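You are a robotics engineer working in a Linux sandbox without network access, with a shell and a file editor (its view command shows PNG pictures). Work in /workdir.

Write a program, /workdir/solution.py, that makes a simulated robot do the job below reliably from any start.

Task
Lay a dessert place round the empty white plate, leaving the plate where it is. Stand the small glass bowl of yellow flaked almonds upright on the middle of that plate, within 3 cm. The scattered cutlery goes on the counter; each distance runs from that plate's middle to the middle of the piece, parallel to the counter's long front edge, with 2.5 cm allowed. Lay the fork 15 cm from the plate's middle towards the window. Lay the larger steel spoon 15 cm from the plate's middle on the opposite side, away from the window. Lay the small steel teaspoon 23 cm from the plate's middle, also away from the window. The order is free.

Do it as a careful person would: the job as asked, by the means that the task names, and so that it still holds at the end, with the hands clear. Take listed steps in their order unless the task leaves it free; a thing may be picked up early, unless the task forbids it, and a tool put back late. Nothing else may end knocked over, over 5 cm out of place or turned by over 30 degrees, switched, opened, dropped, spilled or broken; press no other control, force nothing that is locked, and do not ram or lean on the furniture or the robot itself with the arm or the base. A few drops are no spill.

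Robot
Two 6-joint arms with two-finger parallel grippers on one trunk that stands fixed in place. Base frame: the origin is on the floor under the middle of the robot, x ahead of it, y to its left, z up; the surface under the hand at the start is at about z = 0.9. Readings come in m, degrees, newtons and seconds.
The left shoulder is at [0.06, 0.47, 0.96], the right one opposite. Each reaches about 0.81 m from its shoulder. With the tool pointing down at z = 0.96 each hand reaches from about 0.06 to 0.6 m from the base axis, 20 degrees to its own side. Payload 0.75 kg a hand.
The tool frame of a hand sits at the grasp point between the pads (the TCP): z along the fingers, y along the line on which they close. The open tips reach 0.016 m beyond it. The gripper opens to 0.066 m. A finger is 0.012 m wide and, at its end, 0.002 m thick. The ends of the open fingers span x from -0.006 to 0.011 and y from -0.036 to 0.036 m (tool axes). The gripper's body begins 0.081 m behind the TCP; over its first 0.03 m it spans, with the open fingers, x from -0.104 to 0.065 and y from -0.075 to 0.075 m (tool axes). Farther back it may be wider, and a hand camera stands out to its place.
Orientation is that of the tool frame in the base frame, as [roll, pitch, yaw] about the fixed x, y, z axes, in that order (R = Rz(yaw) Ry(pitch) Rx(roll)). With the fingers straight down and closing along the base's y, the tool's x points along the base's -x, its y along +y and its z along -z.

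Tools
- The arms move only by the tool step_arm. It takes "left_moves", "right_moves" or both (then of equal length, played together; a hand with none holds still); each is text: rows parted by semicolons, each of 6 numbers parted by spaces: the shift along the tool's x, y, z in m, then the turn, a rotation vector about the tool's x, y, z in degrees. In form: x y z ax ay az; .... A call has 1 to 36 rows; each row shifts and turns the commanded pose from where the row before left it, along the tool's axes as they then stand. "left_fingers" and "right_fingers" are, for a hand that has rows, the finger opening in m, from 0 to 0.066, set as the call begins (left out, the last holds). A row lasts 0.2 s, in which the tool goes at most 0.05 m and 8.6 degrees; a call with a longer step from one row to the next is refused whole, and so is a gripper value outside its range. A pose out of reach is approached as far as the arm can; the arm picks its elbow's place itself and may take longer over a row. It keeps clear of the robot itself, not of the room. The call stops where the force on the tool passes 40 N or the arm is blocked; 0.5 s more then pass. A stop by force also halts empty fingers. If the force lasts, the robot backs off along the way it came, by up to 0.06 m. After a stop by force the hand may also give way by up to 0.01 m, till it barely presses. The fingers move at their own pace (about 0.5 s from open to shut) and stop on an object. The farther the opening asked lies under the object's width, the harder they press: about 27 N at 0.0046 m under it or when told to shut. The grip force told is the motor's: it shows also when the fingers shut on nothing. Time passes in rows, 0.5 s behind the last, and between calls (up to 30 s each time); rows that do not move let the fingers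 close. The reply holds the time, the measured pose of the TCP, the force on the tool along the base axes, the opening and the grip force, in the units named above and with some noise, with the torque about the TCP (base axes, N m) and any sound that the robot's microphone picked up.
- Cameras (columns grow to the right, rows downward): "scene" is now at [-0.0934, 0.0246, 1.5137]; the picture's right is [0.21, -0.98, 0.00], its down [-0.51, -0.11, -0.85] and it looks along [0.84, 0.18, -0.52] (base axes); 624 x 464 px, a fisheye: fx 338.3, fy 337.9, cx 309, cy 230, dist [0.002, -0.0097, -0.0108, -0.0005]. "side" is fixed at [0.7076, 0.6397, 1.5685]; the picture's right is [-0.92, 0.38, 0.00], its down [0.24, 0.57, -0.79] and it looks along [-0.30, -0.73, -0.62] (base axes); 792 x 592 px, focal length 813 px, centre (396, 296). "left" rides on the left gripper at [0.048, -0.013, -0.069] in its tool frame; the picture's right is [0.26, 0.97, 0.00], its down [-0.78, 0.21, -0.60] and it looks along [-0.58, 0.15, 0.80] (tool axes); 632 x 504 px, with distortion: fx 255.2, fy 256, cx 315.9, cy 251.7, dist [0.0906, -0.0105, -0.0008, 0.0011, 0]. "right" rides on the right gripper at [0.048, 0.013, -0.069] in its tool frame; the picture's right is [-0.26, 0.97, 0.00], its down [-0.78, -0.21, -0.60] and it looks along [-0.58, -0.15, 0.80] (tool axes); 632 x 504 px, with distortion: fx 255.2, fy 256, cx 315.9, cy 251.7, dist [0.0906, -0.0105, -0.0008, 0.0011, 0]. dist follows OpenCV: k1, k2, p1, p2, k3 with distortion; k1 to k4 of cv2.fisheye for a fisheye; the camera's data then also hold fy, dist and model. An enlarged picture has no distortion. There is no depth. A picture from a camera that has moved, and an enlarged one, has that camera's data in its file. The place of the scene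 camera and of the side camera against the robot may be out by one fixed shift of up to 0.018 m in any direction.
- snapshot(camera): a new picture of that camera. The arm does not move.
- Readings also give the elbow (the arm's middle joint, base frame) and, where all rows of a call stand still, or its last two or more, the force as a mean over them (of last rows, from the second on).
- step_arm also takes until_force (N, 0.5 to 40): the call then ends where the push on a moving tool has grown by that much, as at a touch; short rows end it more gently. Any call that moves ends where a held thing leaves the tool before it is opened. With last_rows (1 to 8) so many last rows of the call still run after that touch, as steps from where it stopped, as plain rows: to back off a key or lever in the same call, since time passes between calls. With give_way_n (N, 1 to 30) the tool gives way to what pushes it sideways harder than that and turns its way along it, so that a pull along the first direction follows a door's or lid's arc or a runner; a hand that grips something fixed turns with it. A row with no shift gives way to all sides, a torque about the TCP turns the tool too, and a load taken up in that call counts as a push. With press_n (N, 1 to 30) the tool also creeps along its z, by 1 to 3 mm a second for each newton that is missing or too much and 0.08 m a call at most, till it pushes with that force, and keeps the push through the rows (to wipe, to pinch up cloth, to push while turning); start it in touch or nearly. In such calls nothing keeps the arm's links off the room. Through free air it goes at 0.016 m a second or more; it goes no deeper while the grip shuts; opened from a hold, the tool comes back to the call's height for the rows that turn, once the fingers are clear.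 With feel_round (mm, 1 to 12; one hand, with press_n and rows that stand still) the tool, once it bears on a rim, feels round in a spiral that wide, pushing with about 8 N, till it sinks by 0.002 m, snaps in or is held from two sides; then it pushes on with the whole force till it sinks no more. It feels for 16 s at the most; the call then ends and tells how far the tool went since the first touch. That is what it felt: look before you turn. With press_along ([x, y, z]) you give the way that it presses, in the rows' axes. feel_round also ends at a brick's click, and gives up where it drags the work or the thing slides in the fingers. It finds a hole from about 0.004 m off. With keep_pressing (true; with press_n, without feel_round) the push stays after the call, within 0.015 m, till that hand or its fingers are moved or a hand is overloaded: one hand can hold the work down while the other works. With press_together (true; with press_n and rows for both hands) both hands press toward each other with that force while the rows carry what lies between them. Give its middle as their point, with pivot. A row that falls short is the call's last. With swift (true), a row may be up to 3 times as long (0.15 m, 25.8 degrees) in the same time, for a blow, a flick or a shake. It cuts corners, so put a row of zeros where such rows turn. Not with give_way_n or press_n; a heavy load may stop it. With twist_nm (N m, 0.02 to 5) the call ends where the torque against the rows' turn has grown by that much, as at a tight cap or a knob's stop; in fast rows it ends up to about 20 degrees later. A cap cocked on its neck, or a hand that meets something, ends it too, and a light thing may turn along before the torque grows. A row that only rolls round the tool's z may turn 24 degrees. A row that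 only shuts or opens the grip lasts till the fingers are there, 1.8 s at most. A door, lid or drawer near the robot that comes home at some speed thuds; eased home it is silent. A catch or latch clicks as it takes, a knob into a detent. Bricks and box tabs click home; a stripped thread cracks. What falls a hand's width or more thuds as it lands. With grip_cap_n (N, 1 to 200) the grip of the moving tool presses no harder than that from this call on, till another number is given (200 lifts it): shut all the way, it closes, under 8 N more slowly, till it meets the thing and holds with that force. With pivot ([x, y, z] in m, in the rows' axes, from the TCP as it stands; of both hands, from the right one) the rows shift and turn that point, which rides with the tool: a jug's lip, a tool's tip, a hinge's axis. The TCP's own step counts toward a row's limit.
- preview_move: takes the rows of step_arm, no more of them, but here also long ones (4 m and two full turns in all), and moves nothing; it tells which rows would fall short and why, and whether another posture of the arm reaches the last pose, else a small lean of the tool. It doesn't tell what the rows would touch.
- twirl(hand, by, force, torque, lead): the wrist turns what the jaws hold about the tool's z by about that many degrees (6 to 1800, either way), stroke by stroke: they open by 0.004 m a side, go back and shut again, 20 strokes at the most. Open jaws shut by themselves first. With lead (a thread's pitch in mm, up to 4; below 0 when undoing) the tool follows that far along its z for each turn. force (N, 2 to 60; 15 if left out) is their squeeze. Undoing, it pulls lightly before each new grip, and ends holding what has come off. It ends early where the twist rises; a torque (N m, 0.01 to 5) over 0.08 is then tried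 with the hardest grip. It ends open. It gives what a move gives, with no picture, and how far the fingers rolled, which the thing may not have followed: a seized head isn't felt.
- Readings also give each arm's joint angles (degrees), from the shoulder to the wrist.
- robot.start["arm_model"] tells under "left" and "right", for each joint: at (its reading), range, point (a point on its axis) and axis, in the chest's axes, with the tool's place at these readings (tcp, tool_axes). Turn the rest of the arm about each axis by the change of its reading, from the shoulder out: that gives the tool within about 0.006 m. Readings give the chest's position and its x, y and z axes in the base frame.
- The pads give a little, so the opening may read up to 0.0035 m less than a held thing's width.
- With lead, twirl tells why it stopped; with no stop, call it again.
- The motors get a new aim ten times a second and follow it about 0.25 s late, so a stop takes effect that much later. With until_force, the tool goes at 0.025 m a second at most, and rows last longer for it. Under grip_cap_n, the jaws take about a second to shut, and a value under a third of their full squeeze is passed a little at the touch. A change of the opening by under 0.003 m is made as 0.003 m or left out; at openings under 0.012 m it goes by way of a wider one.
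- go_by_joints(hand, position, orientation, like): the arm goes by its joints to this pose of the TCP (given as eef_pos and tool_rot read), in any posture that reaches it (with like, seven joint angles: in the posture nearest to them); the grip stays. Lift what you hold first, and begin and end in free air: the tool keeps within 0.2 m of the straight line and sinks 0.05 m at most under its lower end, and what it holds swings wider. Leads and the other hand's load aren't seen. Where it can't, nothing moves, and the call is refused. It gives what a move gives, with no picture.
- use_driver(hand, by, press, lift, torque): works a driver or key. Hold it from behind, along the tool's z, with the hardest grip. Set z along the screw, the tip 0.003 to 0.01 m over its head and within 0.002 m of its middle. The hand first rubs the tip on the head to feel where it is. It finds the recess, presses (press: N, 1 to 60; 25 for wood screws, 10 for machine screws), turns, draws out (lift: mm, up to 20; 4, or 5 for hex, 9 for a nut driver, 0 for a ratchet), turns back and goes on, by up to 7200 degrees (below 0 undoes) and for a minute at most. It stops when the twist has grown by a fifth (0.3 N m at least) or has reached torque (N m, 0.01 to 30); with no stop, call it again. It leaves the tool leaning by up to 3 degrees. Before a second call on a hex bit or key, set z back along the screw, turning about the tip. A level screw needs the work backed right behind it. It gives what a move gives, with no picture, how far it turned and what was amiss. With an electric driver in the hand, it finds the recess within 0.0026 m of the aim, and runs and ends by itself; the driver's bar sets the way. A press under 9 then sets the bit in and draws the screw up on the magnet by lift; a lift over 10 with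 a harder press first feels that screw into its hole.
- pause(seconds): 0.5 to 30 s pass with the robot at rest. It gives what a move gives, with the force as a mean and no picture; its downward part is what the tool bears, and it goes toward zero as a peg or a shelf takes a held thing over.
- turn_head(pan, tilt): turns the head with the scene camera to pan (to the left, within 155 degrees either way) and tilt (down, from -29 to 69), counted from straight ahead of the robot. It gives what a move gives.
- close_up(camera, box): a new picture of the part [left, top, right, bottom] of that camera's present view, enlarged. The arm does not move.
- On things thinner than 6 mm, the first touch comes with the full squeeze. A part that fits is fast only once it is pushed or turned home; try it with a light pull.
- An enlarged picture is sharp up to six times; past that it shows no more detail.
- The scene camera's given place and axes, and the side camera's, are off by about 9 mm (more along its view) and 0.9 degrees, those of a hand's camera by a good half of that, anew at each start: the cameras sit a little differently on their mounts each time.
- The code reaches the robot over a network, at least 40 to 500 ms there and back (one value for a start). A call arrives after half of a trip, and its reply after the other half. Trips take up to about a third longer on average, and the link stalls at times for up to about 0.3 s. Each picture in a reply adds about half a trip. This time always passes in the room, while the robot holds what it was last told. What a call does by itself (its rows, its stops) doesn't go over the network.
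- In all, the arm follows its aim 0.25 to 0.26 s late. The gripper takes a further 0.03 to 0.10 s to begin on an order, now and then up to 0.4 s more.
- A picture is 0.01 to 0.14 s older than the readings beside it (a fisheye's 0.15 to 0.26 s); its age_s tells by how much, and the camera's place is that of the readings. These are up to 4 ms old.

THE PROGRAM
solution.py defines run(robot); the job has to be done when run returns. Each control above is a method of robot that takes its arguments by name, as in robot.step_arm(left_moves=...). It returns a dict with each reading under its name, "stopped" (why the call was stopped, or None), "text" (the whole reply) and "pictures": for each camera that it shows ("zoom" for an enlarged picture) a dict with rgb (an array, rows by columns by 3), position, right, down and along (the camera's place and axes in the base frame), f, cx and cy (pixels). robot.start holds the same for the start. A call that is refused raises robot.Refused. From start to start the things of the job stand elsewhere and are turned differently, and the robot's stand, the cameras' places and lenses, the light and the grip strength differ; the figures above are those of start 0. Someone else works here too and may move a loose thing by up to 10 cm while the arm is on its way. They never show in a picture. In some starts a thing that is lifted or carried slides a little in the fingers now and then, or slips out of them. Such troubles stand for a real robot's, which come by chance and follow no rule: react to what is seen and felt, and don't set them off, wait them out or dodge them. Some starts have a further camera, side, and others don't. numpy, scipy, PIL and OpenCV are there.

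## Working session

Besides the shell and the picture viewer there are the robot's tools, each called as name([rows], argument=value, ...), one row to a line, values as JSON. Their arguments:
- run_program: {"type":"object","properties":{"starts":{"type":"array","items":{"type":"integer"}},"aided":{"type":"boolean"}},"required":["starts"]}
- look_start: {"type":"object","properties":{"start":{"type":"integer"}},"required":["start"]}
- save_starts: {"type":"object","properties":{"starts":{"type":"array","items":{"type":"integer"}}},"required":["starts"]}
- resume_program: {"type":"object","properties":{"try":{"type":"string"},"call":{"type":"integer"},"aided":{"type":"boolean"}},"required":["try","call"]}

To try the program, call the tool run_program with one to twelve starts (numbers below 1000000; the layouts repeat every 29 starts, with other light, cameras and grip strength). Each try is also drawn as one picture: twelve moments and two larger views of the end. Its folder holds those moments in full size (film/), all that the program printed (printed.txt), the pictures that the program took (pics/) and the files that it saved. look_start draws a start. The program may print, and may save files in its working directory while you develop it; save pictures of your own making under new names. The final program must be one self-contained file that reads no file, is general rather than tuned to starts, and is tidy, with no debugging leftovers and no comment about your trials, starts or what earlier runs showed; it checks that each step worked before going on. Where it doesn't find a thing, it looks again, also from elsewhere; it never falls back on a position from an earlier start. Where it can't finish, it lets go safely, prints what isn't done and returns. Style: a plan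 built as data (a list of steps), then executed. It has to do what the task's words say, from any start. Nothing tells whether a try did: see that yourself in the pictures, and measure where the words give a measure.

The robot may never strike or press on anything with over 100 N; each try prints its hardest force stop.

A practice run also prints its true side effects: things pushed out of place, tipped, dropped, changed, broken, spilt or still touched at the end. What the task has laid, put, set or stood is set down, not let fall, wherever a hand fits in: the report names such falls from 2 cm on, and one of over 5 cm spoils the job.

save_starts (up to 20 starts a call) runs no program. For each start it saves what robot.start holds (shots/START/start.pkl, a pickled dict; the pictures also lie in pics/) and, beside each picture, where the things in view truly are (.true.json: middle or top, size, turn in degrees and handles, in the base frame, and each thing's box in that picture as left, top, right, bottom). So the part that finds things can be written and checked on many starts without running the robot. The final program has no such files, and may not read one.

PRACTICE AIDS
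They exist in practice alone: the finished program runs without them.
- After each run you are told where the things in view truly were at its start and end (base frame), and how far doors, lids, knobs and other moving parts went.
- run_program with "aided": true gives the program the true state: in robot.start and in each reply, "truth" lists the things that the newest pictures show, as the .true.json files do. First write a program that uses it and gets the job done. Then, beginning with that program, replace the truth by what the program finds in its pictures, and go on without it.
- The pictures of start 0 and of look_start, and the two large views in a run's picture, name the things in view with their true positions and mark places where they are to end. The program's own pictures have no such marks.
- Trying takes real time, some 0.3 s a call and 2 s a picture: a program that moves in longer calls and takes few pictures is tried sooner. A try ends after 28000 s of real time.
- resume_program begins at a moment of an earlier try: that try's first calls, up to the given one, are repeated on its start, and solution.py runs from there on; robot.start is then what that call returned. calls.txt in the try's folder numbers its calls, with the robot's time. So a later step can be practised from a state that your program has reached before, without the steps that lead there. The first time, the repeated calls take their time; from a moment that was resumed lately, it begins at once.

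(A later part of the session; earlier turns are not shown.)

```bash
cd /workdir; sed -n 1,520p dev/main.py
```

```text
"""Lay a dessert place round the white plate.

The head camera surveys the counter in enlarged pictures, and the things are found by their outlines.
A plan, a list of transfers, is built from that and carried out, with a new survey after each transfer.
The joint readings are too rough for thin cutlery, so each hand finds its true pose by matching the
counter's speckle in its own camera against the survey, and finds the last millimetres by touch.

Poses are 4 x 4 matrices in the base frame; lengths are in metres and angles in radians.
"""
import itertools
import math
from contextlib import suppress
from dataclasses import dataclass, replace
from functools import cache

import cv2
import numpy as np
from scipy import ndimage, optimize
from scipy.spatial.transform import Rotation

# ---------------------------------------------------------------- geometry

COUNTER_Z = 0.9
UP = np.array([0.0, 0.0, 1.0])


def frame(position=(0, 0, 0), rotation=np.eye(3)):
    pose = np.eye(4)
    pose[:3, :3], pose[:3, 3] = rotation, position
    return pose


def turn(axis, angle):
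    return frame(rotation=Rotation.from_euler(axis, angle).as_matrix())


def lying(xy, yaw=0.0, z=COUNTER_Z):
    return frame((xy[0], xy[1], z)) @ turn("z", yaw)


def shifted(pose, shift):
    return frame(shift) @ pose


def placed(pose, points):
    return points @ pose[:3, :3].T + pose[:3, 3]


def yaw_of(pose):
    return math.atan2(pose[1, 0], pose[0, 0])


def apart(a, b):
    return float(np.linalg.norm(a[:2, 3] - b[:2, 3]))


def wrapped(angle):
    return (angle + math.pi) % (2 * math.pi) - math.pi


def spread(reach, step):
    return np.linspace(-reach, reach, 2 * round(reach / step) + 1)


def unit(vectors):
    return vectors / np.maximum(np.linalg.norm(vectors, axis=-1, keepdims=True), 1e-9)


def from_rotvec(vector):
    return Rotation.from_rotvec(vector).as_matrix()


def to_rotvec(matrix):
    return Rotation.from_matrix(matrix).as_rotvec()


def circle(radius, z):
    angles = np.radians(np.arange(0, 360, 15))
    return np.column_stack([radius * np.cos(angles), radius * np.sin(angles), z + 0 * angles])


# ---------------------------------------------------------------- the job and its things

PLATE_RADIUS, PLATE_RIM, PLATE_WELL = 0.1, 0.019, 0.007
BOWL_RADIUS, BOWL_RIM, BOWL_FLARE = 0.0548, 0.052, math.radians(16)
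ALMONDS_RADIUS, ALMONDS_LEVEL = 0.03, 0.02

# Distance from the plate's middle along the front edge. The window is at the counter's left end (+).
SETTING = {"bowl": 0.0, "fork": 0.15, "spoon": -0.15, "teaspoon": -0.23}
ALLOWED = {"bowl": 0.03, "fork": 0.025, "spoon": 0.025, "teaspoon": 0.025}
MOST_PLANS = 16

# Cutlery outlines: (distance from the handle's end, half width, height over the counter) in mm.
FORK_PROFILE = [(0, 2, 1.5), (5, 6, 1.5), (29, 6.2, 3.8), (54, 5.3, 7), (79, 4, 10), (103, 2.7, 12), (111, 3, 11.8),
                (119, 6, 11), (128, 10, 9.3), (138, 12, 6.4), (148, 12.2, 3.8), (156, 11.5, 3), (163, 11.2, 4.3),
                (173, 11, 9), (195, 10.3, 21.5)]
SPOON_PROFILE = [(0, 2, 1.5), (5, 6, 1.5), (29, 6.4, 2.7), (54, 5.8, 6.4), (79, 4.5, 11), (104, 3.2, 15.5),
                 (119, 2.8, 17), (126, 3.5, 16.3), (129, 9, 16), (135, 14.5, 15.5), (144, 18.3, 15), (155, 19.5, 15),
                 (166, 18.2, 15), (177, 14, 15.3), (185, 8, 15.5), (189, 1, 15.6)]


class Setback(Exception):
    """A step did not go as planned; the counter has to be looked at again."""


class Piece:
    """The outline of a piece of cutlery about its middle, with x pointing from handle to head."""

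    def __init__(self, profile, neck, tines_from=None, scale=1.0):
        table = np.array(profile) * scale / 1000
        self.length = table[-1, 0]
        self.neck = neck * scale / 1000 - self.length / 2
        self.along, self.half_width, self.height = table[:, 0] - self.length / 2, table[:, 1], table[:, 2]
        edges = [np.column_stack([self.along, side * self.half_width, self.height]) for side in (1, -1)]
        if tines_from:
            tines = edges[0][table[:, 0] >= tines_from / 1000]
            edges += [tines * [1, share, 1] for share in (-0.3, 0.3)]
        lines = [resample(edge, 0.002) for edge in edges]
        self.starts, self.ends = np.vstack([line[:-1] for line in lines]), np.vstack([line[1:] for line in lines])
        x, y, _ = (self.starts + self.ends).T / 2
        cuts = [(self.neck - self.length / 2) / 2, self.neck, (self.neck + self.length / 2) / 2]
        self.parts = np.eye(8, dtype=np.float32)[2 * np.digitize(x, cuts) + (y > 0)]

    def height_at(self, along):
        return np.interp(along, self.along, self.height)

    def roll(self, angle, along=0.0):
        """A turn about the piece's length that leaves this place of its handle where it is."""
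        height = self.height_at(along)
        return frame((0, 0, height)) @ turn("x", angle) @ frame((0, 0, -height))


def turned_over(profile):
    """The profile of a piece that has rolled over and rests on the top of its handle."""
    along, half_width, height = np.array(profile, float).T
    slope = np.max((height[1:] - height[0]) / along[1:])
    return np.column_stack([along, half_width, 2 * height[0] + slope * along - height])


def both_faces(profile, **marks):
    return Piece(profile, **marks), Piece(turned_over(profile), **marks)


def resample(line, step):
    run = np.concatenate([[0], np.cumsum(np.linalg.norm(np.diff(line, axis=0), axis=1))])
    at = np.linspace(0, run[-1], round(run[-1] / step) + 1)
    return np.column_stack([np.interp(at, run, column) for column in line.T])


OUTLINES = {"fork": both_faces(FORK_PROFILE, neck=111, tines_from=148),
            "spoon": both_faces(SPOON_PROFILE, neck=126),
            "teaspoon": both_faces(SPOON_PROFILE, neck=126, scale=0.74)}
PIECES = {name: face_up for name, (face_up, _) in OUTLINES.items()}
# A spoon may also rest rocked to either side on its round head.
ROCKS = {"fork": (0.0,), "spoon": (0.0, 0.3, -0.3), "teaspoon": (0.0, 0.3, -0.3)}
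THINGS = ("plate", *SETTING)
BOWL_BODY = np.vstack([circle(BOWL_RADIUS, BOWL_RIM), circle(0.047, 0.025), circle(0.028, 0.0)])

# ---------------------------------------------------------------- pictures


@dataclass
class View:
    """A picture with its camera; the rows of `axes` are the picture's right, down and along."""
    rgb: np.ndarray
    position: np.ndarray
    axes: np.ndarray
    focal: np.ndarray
    centre: np.ndarray
    dist: tuple = ()

    @classmethod
    def of(cls, picture):
        axes = Rotation.from_matrix([picture[key] for key in ("right", "down", "along")]).as_matrix()
        return cls(picture["rgb"], np.array(picture["position"], float), axes,
                   np.array([picture["f"], picture.get("fy", picture["f"])]),
                   np.array([picture["cx"], picture["cy"]]) - 0.5, tuple(picture.get("dist", ())))

    def moved(self, change):
        """The same picture from a camera shifted by change[:3] and turned by change[3:]."""
        return replace(self, position=self.position + change[:3], axes=self.axes @ from_rotvec(change[3:]).T)

    def pixels(self, points):
        local = (points - self.position) @ self.axes.T
        uv = np.clip(local[..., :2] / np.maximum(local[..., 2:], 1e-4), -2, 2)
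        if self.dist:
            k1, k2, p1, p2, _ = self.dist
            u, v = np.moveaxis(uv, -1, 0)
            r2 = np.minimum(u * u + v * v, 4)
            gain = 1 + k1 * r2 + k2 * r2 * r2
            uv = np.stack([u * gain + 2 * p1 * u * v + p2 * (r2 + 2 * u * u),
                           v * gain + 2 * p2 * u * v + p1 * (r2 + 2 * v * v)], -1)
        return uv * self.focal + self.centre

    def on_counter(self, pixels):
        """The points of the counter at these pixels of an undistorted picture."""
        rays = (pixels - self.centre) / self.focal @ self.axes[:2] + self.axes[2]
        return self.position + rays * (COUNTER_Z - self.position[2]) / rays[..., 2:]

    def colours(self, points):
        return cv2.remap(self.rgb, self.pixels(points).astype(np.float32), None, cv2.INTER_LINEAR)

    def without(self, points):
        """The picture with the body that these points span blacked out."""
        outline = cv2.convexHull(self.pixels(points).round().astype(np.int32))
        return replace(self, rgb=cv2.fillConvexPoly(self.rgb.copy(), outline, 0))


def stitch(tiles):
    """Blend enlarged pictures from one camera pose into a single view."""
    focal = np.mean([tile.focal for tile in tiles], axis=0)
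    corners = np.array([(corner - tile.centre) / tile.focal
                        for tile in tiles for corner in (0, np.array(tile.rgb.shape[1::-1]))])
    centre = -corners.min(0) * focal
    width, height = np.ceil(np.ptp(corners, axis=0) * focal).astype(int)
    total, weight = np.zeros((height, width, 3), np.float32), np.zeros((height, width, 1), np.float32)
    for tile in tiles:
        scale = focal / tile.focal
        warp = np.column_stack([np.diag(scale), centre - tile.centre * scale])
        inside = np.pad(np.ones(np.subtract(tile.rgb.shape[:2], 4), np.uint8), 2)
        ramp = cv2.warpAffine(cv2.distanceTransform(inside, cv2.DIST_L1, 3), warp, (width, height))[..., None]
        total += ramp * cv2.warpAffine(tile.rgb, warp, (width, height), flags=cv2.INTER_CUBIC)
        weight += ramp
    rgb = (total / np.maximum(weight, 1e-6)).round().astype(np.uint8)
    return replace(tiles[0], rgb=rgb, focal=focal, centre=centre)


def blur(image, sigma):
    return cv2.GaussianBlur(image, (0, 0), sigma)


def shrink(image, factor):
    return cv2.resize(image, None, fx=1 / factor, fy=1 / factor, interpolation=cv2.INTER_AREA)


def wide_blur(image, sigma):
    return cv2.resize(blur(shrink(image, 8), sigma / 8), image.shape[1::-1])


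def correlate(image, kernel):
    return cv2.filter2D(image, -1, kernel, borderType=cv2.BORDER_CONSTANT)


def peaks(scores, spacing, least, most):
    found = np.argwhere((scores == ndimage.maximum_filter(scores, spacing)) & (scores > least))
    return sorted(map(tuple, found), key=lambda cell: -scores[cell])[:most]


class Chart:
    """A view laid flat on the level z, over a box (low corner, high corner); rows run along x."""

    def __init__(self, view, box, cell, z=COUNTER_Z):
        self.view, self.low, self.cell, self.z = view, np.array(box[0], float), cell, z
        counts = np.round((box[1] - self.low) / cell).astype(int)
        self.points = self.place(np.stack(np.indices(counts), -1))
        self.rgb = view.colours(self.points)
        self.seen = cv2.erode(self.rgb.any(2).astype(np.uint8), np.ones((9, 9))) > 0
        self.shade = np.log(self.rgb.mean(2, dtype=np.float32) + 12)

    def place(self, cells):
        xy = self.low + np.asarray(cells) * self.cell
        return np.concatenate([xy, np.full(xy.shape[:-1] + (1,), self.z)], -1)

    def cells(self, points):
        """Where points of any height show in the chart."""
        eye = self.view.position
        flat = eye[:2] + (points[..., :2] - eye[:2]) * (eye[2] - self.z) / (eye[2] - points[..., 2:])
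        return (flat - self.low) / self.cell

    def speckle(self):
        band = blur(self.shade, 0.001 / self.cell) - blur(self.shade, 0.004 / self.cell)
        return self.seen * band / np.sqrt(blur(band * band, 0.006 / self.cell) + 0.02 ** 2)


def box_round(point, reach):
    return point[:2] - reach, point[:2] + reach


# ---------------------------------------------------------------- where the cameras truly are

HAND_DOUBT = np.array([0.008] * 3 + [0.07] * 3)
HEAD_DOUBT = np.array([0.012] * 3 + [0.015] * 3)
FEWEST_MATCHES = 22
TIP_REACH = 0.016
# The end of a finger as its hand's camera sees it: corners in the tool frame, with y counted from the pad.
FINGER_OUTLINE = np.array([(0.0128, 0.0127, -0.0053), (0.0094, 0, TIP_REACH), (-0.0009, 0, TIP_REACH),
                           (-0.0091, 0.0022, -0.0075)])
FINGERS_FIT = 0.75


@dataclass
class Sighting:
    score: float
    pose: np.ndarray


def best_of(sightings):
    return max(sightings, key=lambda sighting: sighting.score, default=None)


def find_mount(view, opening):
    """The shift that puts the dark fingers where a picture shows them; the view's pose is in the tool frame."""
    line = resample(FINGER_OUTLINE + [0, opening / 2, 0], 0.0012)
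    outlines = np.array([line, line[::-1] * [1, -1, 1]])
    runs = unit(np.diff(view.pixels(outlines), axis=1)).reshape(-1, 2)
    outward = np.column_stack([-runs[:, 1], runs[:, 0]])
    points = (outlines[:, 1:] + outlines[:, :-1]).reshape(-1, 3) / 2
    shade, best = np.log(view.rgb.mean(2, dtype=np.float32) + 12), np.zeros(3)
    for reach, step, sigma in ((0.0144, 0.0012, 2.0), (0.0016, 0.0002, 1.0)):
        shifts = best + np.array(list(itertools.product(spread(reach, step), repeat=3))) * [1, 1, 2.5] @ view.axes
        slope = np.dstack([cv2.Sobel(blur(shade, sigma), -1, *order) for order in ((1, 0), (0, 1))])
        slope /= np.sqrt((slope ** 2).sum(2, keepdims=True) + 0.15 ** 2)
        at = view.pixels(points - shifts[:, None]).astype(np.float32)
        scores = (cv2.remap(slope, at, None, cv2.INTER_LINEAR) * outward).sum(2).mean(1)
        best = shifts[scores.argmax()]
    return Sighting(scores.max(), frame(best))


def match_speckle(view, survey, doubt):
    """Pixels of a hand's view and the points of the surveyed counter that they show, or None."""
    cell, half = 0.001, 16
    span, reach = float(np.clip(2.2 * (view.position[2] - COUNTER_Z), 0.15, 0.32)), round(doubt / cell)
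    chart = Chart(view, box_round(view.position, span), cell)
    mine = chart.speckle()
    known = Chart(survey, box_round(view.position, span + reach * cell), cell).speckle()
    here, there = [], []
    for i, j in itertools.product(range(half, len(mine) - half, round(span / cell / 15)), repeat=2):
        patch = mine[i - half:i + half + 1, j - half:j + half + 1]
        if not patch.all() or patch.std() < 0.5:
            continue
        window = known[i - half:i + half + 2 * reach + 1, j - half:j + half + 2 * reach + 1]
        fit = cv2.matchTemplate(window, patch, cv2.TM_CCORR) / patch.size / patch.std()
        a, b = np.unravel_index(fit.argmax(), fit.shape)
        if fit[a, b] > 0.4 and 0 < a < fit.shape[0] - 1 and 0 < b < fit.shape[1] - 1:
            here.append((i, j))
            there.append((i + a - reach + summit(*fit[a - 1:a + 2, b]), j + b - reach + summit(*fit[a, b - 1:b + 2])))
    if len(here) < 8:
        return None
    here, there = np.array(here, float), np.array(there, float)
    agreeing = cv2.findHomography(here, there, cv2.RANSAC, 1.5, maxIters=4000)[1].ravel() > 0
    if agreeing.sum() < 8:
        return None
    return view.pixels(chart.place(here[agreeing])), chart.place(there[agreeing])


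def summit(before, top, after):
    """The offset of a parabola's top from the middle one of three samples."""
    return 0.5 * (after - before) / max(2 * top - before - after, 1e-9)


def locate(view, survey, guess=np.zeros(6)):
    """The change that brings a hand's camera to its true pose, and the matches that show it, or None."""
    change = guess
    for doubt in (0.05, 0.012, 0.005):
        match = match_speckle(view.moved(change), survey, doubt)
        if match is None:
            return None
        pixels, points = match
        change = optimize.least_squares(
            lambda c: np.append(view.moved(c).pixels(points) - pixels, c / HAND_DOUBT),
            change, loss="soft_l1", x_scale=HAND_DOUBT).x
    misfit = np.linalg.norm(view.moved(change).pixels(points) - pixels, axis=1)
    if len(pixels) < FEWEST_MATCHES or np.median(misfit) > 1.2:
        return None
    return change, pixels, points


def head_error(survey, hand_views):
    """The change of the head camera's pose that makes the counter look the same from the hands."""
    fixes = [(view, *fix) for view in hand_views if (fix := locate(view, survey))]

    def misfit(changes):
        head, *hands = changes.reshape(-1, 6)
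        parts = [head / HEAD_DOUBT]
        for change, (view, _, pixels, points) in zip(hands, fixes):
            points = survey.moved(head).on_counter(survey.pixels(points))
            parts += [change / HAND_DOUBT, (view.moved(change).pixels(points) - pixels).ravel()]
        return np.concatenate(parts)

    first = np.concatenate([np.zeros(6), *(fix[1] for fix in fixes)])
    return optimize.least_squares(misfit, first, x_scale="jac").x[:6]


# ---------------------------------------------------------------- finding the things

PIECE_FIT, PLATE_FIT, BOWL_FIT = 0.44, 0.5, 0.3
CLOSE_PIECE_FIT, CLOSE_RING_FIT = 0.3, 0.2      # enough for a thing that is seen where it is expected
SURVEY_BOX = ((0.15, -0.7), (0.87, 0.57))
FARTHEST_PIECE = 0.76


class Edges(Chart):
    """A chart of the sharp edges: `field` holds (cos, sin) of twice their direction, weighted up to 1."""

    def __init__(self, view, box, z=COUNTER_Z):
        super().__init__(view, box, 0.0005, z)
        fine = blur(self.shade, 0.4)
        fine -= 0.8 * blur(fine, 1.2)
        dx, dy = cv2.Sobel(fine, -1, 0, 1), cv2.Sobel(fine, -1, 1, 0)
        energy = blur(dx * dx + dy * dy, 1.0)
        usual = np.exp(wide_blur(np.log(energy + 1e-4), 24))
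        field = blur(np.dstack([dy * dy - dx * dx, -2 * dx * dy]), 1.0) * (self.seen / (energy + usual))[..., None]
        self.field = (field - wide_blur(field, 48)) * self.seen[..., None]

    def agreement(self, starts, ends, shifts):
        """How well an edge runs along each short line (columns) under each shift (rows)."""
        a, b = self.cells(starts), self.cells(ends)
        at = np.float32((a + b) / 2) + np.float32(self.cells(starts[0] + shifts) - a[0])[:, None]
        field = cv2.remap(self.field, np.ascontiguousarray(at[..., ::-1]), None, cv2.INTER_LINEAR)
        double = np.float32(2 * np.arctan2(*(b - a).T[::-1]))
        return field[..., 0] * np.cos(double) + field[..., 1] * np.sin(double)

    def front_edge(self):
        """A pose on the counter's front edge with y along it: the innermost of the long straight lines."""
        line = np.outer(spread(0.42, 0.004), [0, 1, 0])
        depths, yaws = np.arange(0.16, 0.45, 0.001), spread(0.2, 0.002)
        fits = []
        for yaw in yaws:
            pose = lying((0, 0), yaw)
            points = placed(pose, line)
            fits.append(self.agreement(points[:-1], points[1:], np.outer(depths, pose[:3, 0])).mean(1))
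        best = np.argmax((np.maximum(fits, 0) ** 3).sum(1))
        if fits[best].max() < 0.25:
            return None
        return lying((0, 0), yaws[best]) @ frame((depths[fits[best] > 0.3 * fits[best].max()].max(), 0, 0))

    def bars(self, allowed):
        """Poses of narrow straight strips of edges, which may be handles."""
        cell = 4 * self.cell
        field = shrink(self.field * allowed[..., None], 4)
        x, y = np.meshgrid(spread(0.044, cell), spread(0.044, cell), indexing="ij")
        yaws, fits = np.radians(np.arange(0, 180, 3)), []
        for yaw in yaws:
            along, across = x * math.cos(yaw) + y * math.sin(yaw), y * math.cos(yaw) - x * math.sin(yaw)
            strip = (np.abs(along) < 0.045) * np.clip((0.006 - np.abs(across)) / cell, 0, 1)
            fits.append(correlate(field @ np.float32([math.cos(2 * yaw), math.sin(2 * yaw)]), strip / strip.sum()))
        best_yaw = yaws[np.argmax(fits, 0)]
        return [lying(self.place(4 * np.array(at) + 1.5), best_yaw[at]) for at in peaks(np.max(fits, 0), 15, 0.1, 50)]

    def fit_piece(self, piece, pose, slide, side, swing, step):
        """The best fit of a piece's outline near a pose. Each part of it that is in view has to agree."""
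        shifts = placed(turn("z", yaw_of(pose)),
                        np.array([(x, y, 0) for x in spread(slide, 1.5 * step) for y in spread(side, step)]))
        at = np.float32(self.cells(placed(pose, piece.starts)))[None, :, ::-1]
        in_view = piece.parts * cv2.remap(np.uint8(self.seen), at.copy(), None, cv2.INTER_NEAREST).T
        in_view = in_view[:, in_view.sum(0) > 0.4 * piece.parts.sum(0)]
        if in_view.shape[1] < 6:
            return Sighting(0, pose)
        fits = []
        for angle in spread(swing, step / (0.4 * piece.length)):
            turned = frame(pose[:3, 3]) @ turn("z", angle) @ frame(rotation=pose[:3, :3])
            each = self.agreement(placed(turned, piece.starts), placed(turned, piece.ends), shifts)
            scores = np.exp(np.log(np.maximum(each @ in_view / in_view.sum(0), 0) + 0.03).mean(1))
            fits.append(Sighting(scores.max(), shifted(turned, shifts[scores.argmax()])))
        return best_of(fits)

    def settle_piece(self, name, pose):
        """The exact fit from a rough one. Another way of lying is taken only where it fits clearly better."""
        face_up, face_down = OUTLINES[name]
        rock = math.asin(pose[2, 1])
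        ways = [(face_up, rock), (face_down, 0.0), *((face_up, other) for other in ROCKS[name] if abs(other - rock) > 0.1)]
        fits = []
        for piece, angle in ways:
            near = self.fit_piece(piece, pose @ face_up.roll(angle - rock), 0.03, 0.005, 0.07, 0.001)
            fits.append(self.fit_piece(piece, near.pose, 0.0015, 0.001, 0.015, 0.0004))
        return best_of(fits) if best_of(fits).score > 1.08 * fits[0].score else fits[0]

    def piece_on_bar(self, piece, bar):
        """A rough fit of a piece whose arched handle shows as this bar, either way round."""
        eye, fits = self.view.position, []
        marks = np.array([-0.4 * piece.length, piece.neck - 0.1 * piece.length])
        nearer = 1 - piece.height_at(marks) / (eye[2] - COUNTER_Z)
        for way in (1, -1):
            shown = bar[:3, 3] + np.outer(marks - marks.mean(), way * bar[:3, 0])
            near, far = eye + (shown - eye) * nearer[:, None]
            pose = lying((near + far) / 2, math.atan2(*(far - near)[1::-1])) @ frame((-marks.mean(), 0, 0))
            fits.append(self.fit_piece(piece, pose, 0.045, 0.006, 0.11, 0.002))
        return best_of(fits)

    def candidates(self, name, bars):
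        """The good fits of a piece on these bars."""
        rough = (best_of(self.piece_on_bar(piece, bar) for piece in OUTLINES[name]) for bar in bars)
        fits = (self.settle_piece(name, fit.pose) for fit in sorted(rough, key=lambda fit: -fit.score)[:10])
        return [fit for fit in fits if fit.score > PIECE_FIT]

    def rings(self, radius, least):
        """Circles of about this radius on the chart's level, as (score, middle)."""
        cell, field, fits = 2 * self.cell, shrink(self.field, 2), []
        x, y = np.meshgrid(*[spread(round(1.1 * radius, 3), cell)] * 2, indexing="ij")
        double = 2 * np.arctan2(y, x)
        for size in radius * np.linspace(0.97, 1.03, 7):
            ring = np.clip(1.2 - np.abs(np.hypot(x, y) - size) / cell, 0, 1)
            fits.append(-(correlate(field[..., 0], ring * np.cos(double))
                          + correlate(field[..., 1], ring * np.sin(double))) / ring.sum())
        best = np.max(fits, 0)
        return [(best[at], self.place(2 * np.array(at) + 0.5)) for at in peaks(best, 21, least, 12)]


def disc_colours(view, middle, inner, outer):
    """Hue (0 to 180), saturation and value (0 to 255) of a flat ring."""
    radius, angle = np.meshgrid(np.linspace(inner, outer, 12), np.radians(np.arange(0, 360, 4)))
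    points = middle + np.dstack([radius * np.cos(angle), radius * np.sin(angle), 0 * radius])
    return np.moveaxis(cv2.cvtColor(view.colours(points), cv2.COLOR_RGB2HSV), -1, 0)


def almond_share(view, foot):
    hue, saturation, value = disc_colours(view, foot + ALMONDS_LEVEL * UP, 0, ALMONDS_RADIUS)
    return np.mean((hue > 14) & (hue < 38) & (saturation > 70) & (value > 50))


def find_plate(view, box):
    """A round rim of the plate's size with plain white inside it."""
    found = []
    for score, middle in Edges(view, box, COUNTER_Z + PLATE_RIM).rings(PLATE_RADIUS, PLATE_FIT):
        _, saturation, value = disc_colours(view, middle, 0.065, 0.092)
        white = np.mean((saturation < 70) & (value > 0.75 * np.percentile(value, 80)))
        if white > 0.65:
            found.append(Sighting(score * white, lying(middle)))
    return best_of(found)
```

```bash
cd /workdir; sed -n 520,880p dev/main.py
```

```text
def find_bowl(view, box, foot_z, least=BOWL_FIT):
    """A round rim of the bowl's size with yellow under it, for a bowl that stands on the level foot_z."""
    found = []
    for score, middle in Edges(view, box, foot_z + BOWL_RIM).rings(BOWL_RADIUS, least):
        pose = lying(middle, z=foot_z)
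        if almond_share(view, pose[:3, 3]) > 0.5:
            found.append(Sighting(score, pose))
    return best_of(found)


def find_cutlery(edges, front, known):
    """`known` together with the fits of the missing pieces that explain the most outline, none of it twice."""
    depth = (edges.points - front[:3, 3]) @ front[:3, 0]
    bars = edges.bars((depth > 0.002) & (edges.points[..., 0] < FARTHEST_PIECE))
    missing = [name for name in PIECES if name not in known]
    best, most = known, 0
    for choice in itertools.product(*([None, *edges.candidates(name, bars)] for name in missing)):
        fits = {name: fit for name, fit in zip(missing, choice) if fit}
        found = {**known, **{name: fit.pose for name, fit in fits.items()}}
        explained = sum(fit.score * PIECES[name].length for name, fit in fits.items())
        pairs = itertools.combinations((found[name] for name in PIECES if name in found), 2)
        if explained > most and not any(same_outline(*pair) for pair in pairs):
            best, most = found, explained
    return best


def same_outline(a, b):
    along, across, _ = np.abs((np.linalg.inv(a) @ b)[:3, 3])
    return along < 0.1 and across < 0.015 and abs(a[:3, 0] @ b[:3, 0]) > 0.95


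def find_things(view, box, front, known):
    """`known` (poses by name) together with the things that this view adds to it."""
    found = dict(known)
    if "plate" not in found and (plate := find_plate(view, box)):
        found["plate"] = plate.pose
    if "bowl" not in found:
        bowl = find_bowl(view, box, COUNTER_Z)
        if "plate" in found and (not bowl or apart(bowl.pose, found["plate"]) < PLATE_RADIUS):
            bowl = find_bowl(view, box_round(found["plate"][:3, 3], 0.16), COUNTER_Z + PLATE_WELL)
        if bowl:
            found["bowl"] = bowl.pose
    return found if found.keys() >= PIECES.keys() else find_cutlery(Edges(view, box), front, found)


def find_near(view, name, pose):
    """The pose of a thing if the view shows it within a few centimetres of `pose`, or None."""
    box = box_round(pose[:3, 3], 0.14)
    if name == "bowl":
        bowl = find_bowl(view, box, pose[2, 3], CLOSE_RING_FIT)
        return lying(bowl.pose[:2, 3], yaw_of(pose), pose[2, 3]) if bowl and apart(bowl.pose, pose) < 0.03 else None
    edges = Edges(view, box)
    fit = edges.settle_piece(name, edges.fit_piece(PIECES[name], pose, 0.021, 0.016, 0.2, 0.0015).pose)
    return fit.pose if fit.score > CLOSE_PIECE_FIT else None


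# ---------------------------------------------------------------- the arms

OPEN = 0.066
FINGERS_DOWN = turn("y", math.pi)
TOUCH_FORCE = 11.5
# How far the wrist stays short of a straight arm, where the joints' friction reads as a large force.
STRETCH_EASY, STRETCH_PLANNED, STRETCH_MOST = 0.075, 0.018, 0.008
PARKED = {"left": frame((0.28, 0.44, 1.16)) @ turn("z", math.radians(-35)) @ FINGERS_DOWN,
          "right": frame((0.28, -0.47, 1.16)) @ turn("z", math.radians(25)) @ FINGERS_DOWN}


class Arm:
    """One arm: its reach, its commanded pose (`aim`) and the error of its readings as last seen."""

    def __init__(self, robot, side):
        self.robot, self.side, self.reading = robot, side, robot.start
        model = robot.start["arm_model"][side]
        shoulder, elbow, wrist = (np.array(model["point"][joint]) for joint in (1, 3, 5))
        self.shoulder = shoulder + robot.start["chest position"]
        self.upper, self.fore, self.hand = (np.linalg.norm(link) for link in
                                            (elbow - shoulder, wrist - elbow, model["tcp"] - wrist))
        self.aim = self.read_pose()
        self.shift_error, self.turn_error = np.zeros(3), np.eye(3)
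        self.mount = Sighting(FINGERS_FIT, frame())

    def read_pose(self):
        rotation = Rotation.from_euler("xyz", self.reading[f"{self.side}_tool_rot"], degrees=True)
        return frame(self.reading[f"{self.side}_eef_pos"], rotation.as_matrix())

    def pose(self):
        read = self.read_pose()
        return frame(read[:3, 3] + self.shift_error, self.turn_error @ read[:3, :3])

    def opening(self):
        return self.reading[f"{self.side}_gripper_width"]

    def holds_something(self):
        return 0.0004 < self.opening() < 0.016

    def wrist(self, poses):
        return poses[..., :3, 3] - self.hand * poses[..., :3, 2] - self.shoulder

    def strain(self, poses):
        """The cost of holding each pose: it grows as the arm straightens, and is infinite out of range."""
        wrist = self.wrist(poses)
        distance = np.linalg.norm(wrist, axis=-1)
        sideways = unit(np.cross(UP, wrist))
        droop = np.arccos(np.clip((self.fore ** 2 + distance ** 2 - self.upper ** 2) / (2 * self.fore * distance), -1, 1))
        forearm = np.cos(droop)[..., None] * unit(wrist) + np.sin(droop)[..., None] * np.cross(sideways, unit(wrist))
        bend = np.degrees(np.arccos(np.sum(forearm * poses[..., :3, 2], -1)))
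        hinge = unit(np.cross(forearm, poses[..., :3, 2]))
        roll = np.degrees(np.arccos(np.clip(np.sum(hinge * poses[..., :3, 1], -1), -1, 1)))
        slack = self.upper + self.fore - distance
        possible = (slack > STRETCH_PLANNED) & (distance > 0.2) & (bend > 25) & (bend < 118) & (roll < 150)
        return np.where(possible, (np.maximum(0.05 - slack, 0) / 0.018) ** 2 + (roll / 200) ** 2, np.inf)

    def within_reach(self, pose):
        """The pose, leant a little and then drawn in if the wrist would be out of reach."""
        most = self.upper + self.fore - STRETCH_MOST
        for _ in range(12):
            wrist = self.wrist(pose)
            if np.linalg.norm(wrist) <= most:
                return pose
            lean = from_rotvec(math.radians(0.5) * unit(np.cross(pose[:3, 2], wrist)))
            pose = frame(pose[:3, 3], lean @ pose[:3, :3])
        wrist = self.wrist(pose)
        excess = np.linalg.norm(wrist[:2]) - math.sqrt(most ** 2 - wrist[2] ** 2)
        return shifted(pose, -max(excess, 0) * unit(wrist * [1, 1, 0]))

    def between(self, start, end, shares):
        """Poses on the straight way from start to end, rolling the way round that the wrist allows."""
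        ends = []
        for pose in (start, end):
            lean = unit(np.cross(-UP, pose[:3, 2])) * math.acos(np.clip(-pose[2, 2], -1, 1))
            heading = math.atan2(*(pose[:3, 3] - self.shoulder)[1::-1])
            yaw = yaw_of(from_rotvec(-lean) @ pose[:3, :3] @ FINGERS_DOWN[:3, :3])
            ends.append(np.array([*pose[:3, 3], *lean, heading + wrapped(yaw - heading)]))
        mixes = ends[0] + np.outer(shares, ends[1] - ends[0])
        return [frame(mix[:3], from_rotvec(mix[3:6])) @ turn("z", mix[6]) @ FINGERS_DOWN for mix in mixes]

    def way(self, start, end, pace):
        """Waypoints about `pace` apart, closer at both ends for a gentle start and stop."""
        way = self.between(start, end, np.linspace(0, 1, 9))
        angle = sum(np.linalg.norm(to_rotvec(a[:3, :3].T @ b[:3, :3])) for a, b in zip(way, way[1:]))
        count = max(math.ceil(np.linalg.norm(end[:3, 3] - start[:3, 3]) / pace), math.ceil(math.degrees(angle) / 4.5), 2)
        shares = np.arange(1, count + 1) / count
        return self.between(start, end, shares * shares * (3 - 2 * shares))

    def command(self, aims, fingers=None):
        """Play commanded poses, one a row; a stop on the way is a setback."""
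        grip = {} if fingers is None else {f"{self.side}_fingers": fingers}
        for first in range(0, len(aims), 36):
            batch = [self.aim, *aims[first:first + 36]]
            steps = [np.linalg.inv(a) @ b for a, b in zip(batch, batch[1:])]
            rows = [[*step[:3, 3], *np.degrees(to_rotvec(step[:3, :3]))] for step in steps]
            moves = "; ".join(" ".join(f"{value:.5f}" for value in row) for row in rows)
            try:
                self.reading = self.robot.step_arm(**{f"{self.side}_moves": moves}, **grip)
            except self.robot.Refused as refusal:
                raise Setback(f"a move of the {self.side} arm was refused: {refusal}") from refusal
            self.aim = batch[-1]
            if self.reading["stopped"]:
                self.aim = self.read_pose()
                raise Setback(f"the {self.side} arm stopped: {self.reading['stopped']}")

    def follow(self, way, fingers=None):
        """Take the true hand along waypoints: the aim keeps its present offset from it."""
        now = self.pose()
        shift, rotation = self.aim[:3, 3] - now[:3, 3], now[:3, :3].T @ self.aim[:3, :3]
        self.command([self.within_reach(frame(pose[:3, 3] + shift, pose[:3, :3] @ rotation)) for pose in way], fingers)

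    def go(self, target, pace=0.028, fingers=None):
        self.follow(self.way(self.pose(), target, pace), fingers)

    def settle(self, target, tolerance):
        """Go to a nearby target, and again while the joints' friction leaves the hand short of it."""
        for _ in range(4):
            if np.linalg.norm(self.pose()[:3, 3] - target[:3, 3]) > tolerance:
                self.go(target, 0.008)

    def nudge(self, shift, lean=np.zeros(3)):
        count = max(math.ceil(np.linalg.norm(shift) / 0.012), 1)
        position, rotation = self.aim[:3, 3], self.aim[:3, :3]
        self.command([self.within_reach(frame(position + share * shift, from_rotvec(share * lean) @ rotation))
                      for share in np.arange(1, count + 1) / count])

    def grip(self, opening):
        self.command([self.aim] * 3, opening)

    def rise(self, height):
        """Go up by a height, making up for what friction swallows. A long arm swings up from the shoulder."""
        goal, outward = self.pose()[2, 3] + height, (self.aim[:3, 3] - self.shoulder) * [1, 1, 0]
        is_long = np.linalg.norm(self.wrist(self.aim)) > self.upper + self.fore - STRETCH_EASY
        swing = is_long * np.cross(outward, UP) / (outward @ outward)
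        for _ in range(3):
            missing = goal - self.pose()[2, 3]
            if missing > 0.004:
                self.nudge(missing * UP, missing * swing)

    def sink_to_touch(self, lowest):
        """Go down towards the point `lowest` in small steps till the hand stalls against a force, then ease off.

        Gives the height at which it touched, or None.
        """
        step, drag, force = 0.003, 0.0, 0.0
        for _ in range(30):
            ahead = lowest - self.pose()[:3, 3]
            if ahead[2] > 0:
                break
            self.nudge(np.append(np.clip(0.5 * ahead[:2], -0.0015, 0.0015) * (force < 0.7 * TOUCH_FORCE), -step))
            sunk, force = lowest[2] - ahead[2] - self.pose()[2, 3], self.reading[f"{self.side}_ft_force"][2]
            if sunk > 0.8 * step:
                drag = force
            elif sunk < 0.45 * step and force > max(TOUCH_FORCE, drag + 3):
                self.nudge(0.005 * UP)
                return self.pose()[2, 3]
        return None

    def snapshot(self):
        """A picture from the hand, set right for the way in which its camera sits on the mount."""
        view, tool = View.of(self.robot.snapshot(camera=self.side)["pictures"][self.side]), self.read_pose()
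        if self.mount.score < 0.93 and self.opening() > OPEN - 0.002:
            own = replace(view, position=placed(np.linalg.inv(tool), view.position), axes=view.axes @ tool[:3, :3])
            self.mount = best_of([self.mount, find_mount(own, self.opening())])
        return replace(view, position=view.position + tool[:3, :3] @ self.mount.pose[:3, 3])

    def look(self, survey, bowl=None):
        """The hand's picture at its true pose, which the counter shows wherever no glass bends the view."""
        view = self.snapshot()
        lever = self.read_pose()[:3, 3] - view.position
        change = np.append(self.shift_error + lever - self.turn_error @ lever, to_rotvec(self.turn_error))
        clear = view if bowl is None else replace(view, rgb=view.moved(change).without(placed(bowl, BOWL_BODY)).rgb)
        if fix := locate(clear, survey, change) or locate(clear, survey):
            change = fix[0]
            self.turn_error = from_rotvec(change[3:])
            self.shift_error = change[:3] + self.turn_error @ lever - lever
        return view.moved(change)

    def park(self):
        self.shift_error, self.turn_error = np.zeros(3), np.eye(3)
        parked, now = PARKED[self.side], self.pose()
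        if np.abs(now - parked).max() < 0.04 and np.linalg.norm(now[:3, 3] - parked[:3, 3]) < 0.025:
            return
        if now[2, 3] < SAFE_Z - 0.02:
            self.rise(SAFE_Z - now[2, 3])
        self.go(parked, fingers=OPEN)


# ---------------------------------------------------------------- planning

SAFE_Z = COUNTER_Z + 0.14
CLUTTER_TOP = COUNTER_Z + 0.09
MOST_ASKEW = math.radians(20)
GRIP_SPOTS = (0.07, 0.16)       # how far behind its middle a piece may be pinched, as a share of its length
EASY = 2.0       # the cost of a transfer that needs no search for a better way
RELAY_SPOTS = [(x, y) for x in np.arange(0.34, 0.63, 0.035) for y in spread(0.21, 0.035)]


@dataclass
class Holds:
    """Poses of the tool in a thing's own frame, such that it can be taken by any one and laid by any other."""
    poses: np.ndarray
    opening: float
    cost: float
    taking_costs: np.ndarray
    laying_costs: np.ndarray


@dataclass
class Transfer:
    """One step of the plan. `grasp` and `release` are the tool's poses in the thing's own frame."""
    thing: str
    arm: Arm
    opening: float
    source: np.ndarray
    grasp: np.ndarray
    goal: np.ndarray
    release: np.ndarray
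    cost: float


def cutlery_holds(piece):
    """Pinches on the handle's edges. From taking to laying, the hand only rolls about the piece's length."""
    rolls = np.radians([0, 7, -7, 14, -14, 21, -21])
    pitches = np.radians([0, 10, 18, 25, 31, 36, -10, -20, -30])
    for opening, back, pitch, flip in itertools.product((0.034, 0.021), GRIP_SPOTS, pitches, (0, 1)):
        along = -back * piece.length
        hold = turn("y", -pitch) @ turn("z", flip * math.pi) @ FINGERS_DOWN
        tip = placed(hold, FINGER_OUTLINE[1:3])
        lowest = tip[:, 2].min()
        rise = lowest + piece.height_at(along) - tip[:, 2].mean()
        hold = shifted(hold, (along - tip[:, 0].mean() + rise * math.tan(pitch), 0, -lowest))
        poses = np.array([piece.roll(roll, along) @ hold for roll in rolls])
        cost = 100 * (0.034 - opening) + 8 * (back - GRIP_SPOTS[0]) + 2 * pitch ** 2 + 0.6 * flip
        yield Holds(poses, opening, cost, 40 * rolls ** 2, 12 * rolls ** 2)


def bowl_holds():
    """Pinches on the wall. From taking to laying, only the place round the rim differs."""
    azimuths = np.radians(np.arange(0, 360, 10))
    for lean, tip, flip in itertools.product(np.radians([0, 12, -12, 24, -24, 34, -34]), np.radians([0, 5, 10]), (0, 1)):
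        hold = (frame((0, BOWL_RADIUS - 0.003, BOWL_RIM - 0.005)) @ turn("x", -BOWL_FLARE - tip)
                @ turn("y", lean) @ turn("z", flip * math.pi) @ FINGERS_DOWN @ frame((-0.003, 0, 0)))
        poses = np.array([turn("z", azimuth) @ hold for azimuth in azimuths])
        yield Holds(poses, 0.04, 3 * lean ** 2 + 20 * tip ** 2, 0 * azimuths, 0 * azimuths)


HOLDS = {"bowl": list(bowl_holds()), **{name: list(cutlery_holds(piece)) for name, piece in PIECES.items()}}


@cache
def hand_points(opening):
    """Points on the fingers, the camera and the gripper's body, in the tool frame."""
    fingers = [(x * depth, side * (opening / 2 + bulk), z) for side in (1, -1) for x in (1, -1)
               for depth, bulk, z in ((0.004, 0.002, TIP_REACH), (0.008, 0.01, -0.005), (0.013, 0.02, -0.03),
                                      (0.02, 0.035, -0.06))]
    camera = [(x, y, -0.06) for x in (0.035, 0.06) for y in (-0.025, 0.025)]
    body = [(x, y, z) for x in (-0.104, -0.05, 0.01, 0.065) for y in (-0.075, -0.025, 0.025, 0.075)
            for z in (-0.081, -0.111)]
    return np.array(fingers), np.array(camera + body)


def posts(name, pose):
    """A thing as upright cylinders: rows of (x, y, radius, top)."""
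    if name in PIECES:
        piece = PIECES[name]
        along = np.linspace(-0.47, 0.47, 14) * piece.length
        middles = placed(pose, np.outer(along, [1, 0, 0]))
        radii = np.interp(along, piece.along, piece.half_width) + 0.002
        return np.column_stack([middles[:, :2], radii, middles[:, 2] + piece.height_at(along) + 0.002])
    radius, height = (PLATE_RADIUS, PLATE_RIM) if name == "plate" else (BOWL_RADIUS, BOWL_RIM)
    return np.array([[*pose[:2, 3], radius, pose[2, 3] + height + 0.001]])


def posts_without(places, *names):
    return np.vstack([posts(name, pose) for name, pose in places.items() if name not in names])


def gaps(points, obstacles):
    """The level distance of each point (rows) from each cylinder (columns)."""
    return np.linalg.norm(points[:, None, :2] - obstacles[:, :2], axis=-1) - obstacles[:, 2]


def hand_fits(tool, opening, obstacles):
    fingers, body = (placed(tool, points) for points in hand_points(opening))
    return body[:, 2].min() > COUNTER_Z + 0.012 and all(
        np.maximum(gaps(points, obstacles), points[:, 2:] - obstacles[:, 3]).min() > margin
        for points, margin in ((fingers, 0.003), (body, 0.012)))


def on_plate(pose):
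    return pose[2, 3] > COUNTER_Z + PLATE_WELL / 2


def room_for(name, pose, places, margin):
    """Whether a thing would lie clear of the others at this pose. The bowl may stand on the plate."""
    own = posts(name, pose)
    others = posts_without(places, name, *(["plate"] if on_plate(pose) else []))
    return (gaps(own, others) - own[:, 2:3]).min() > margin


def goals_for(places, front):
    """Where each thing belongs; the cutlery lies square to the front edge, handles to the front."""
```

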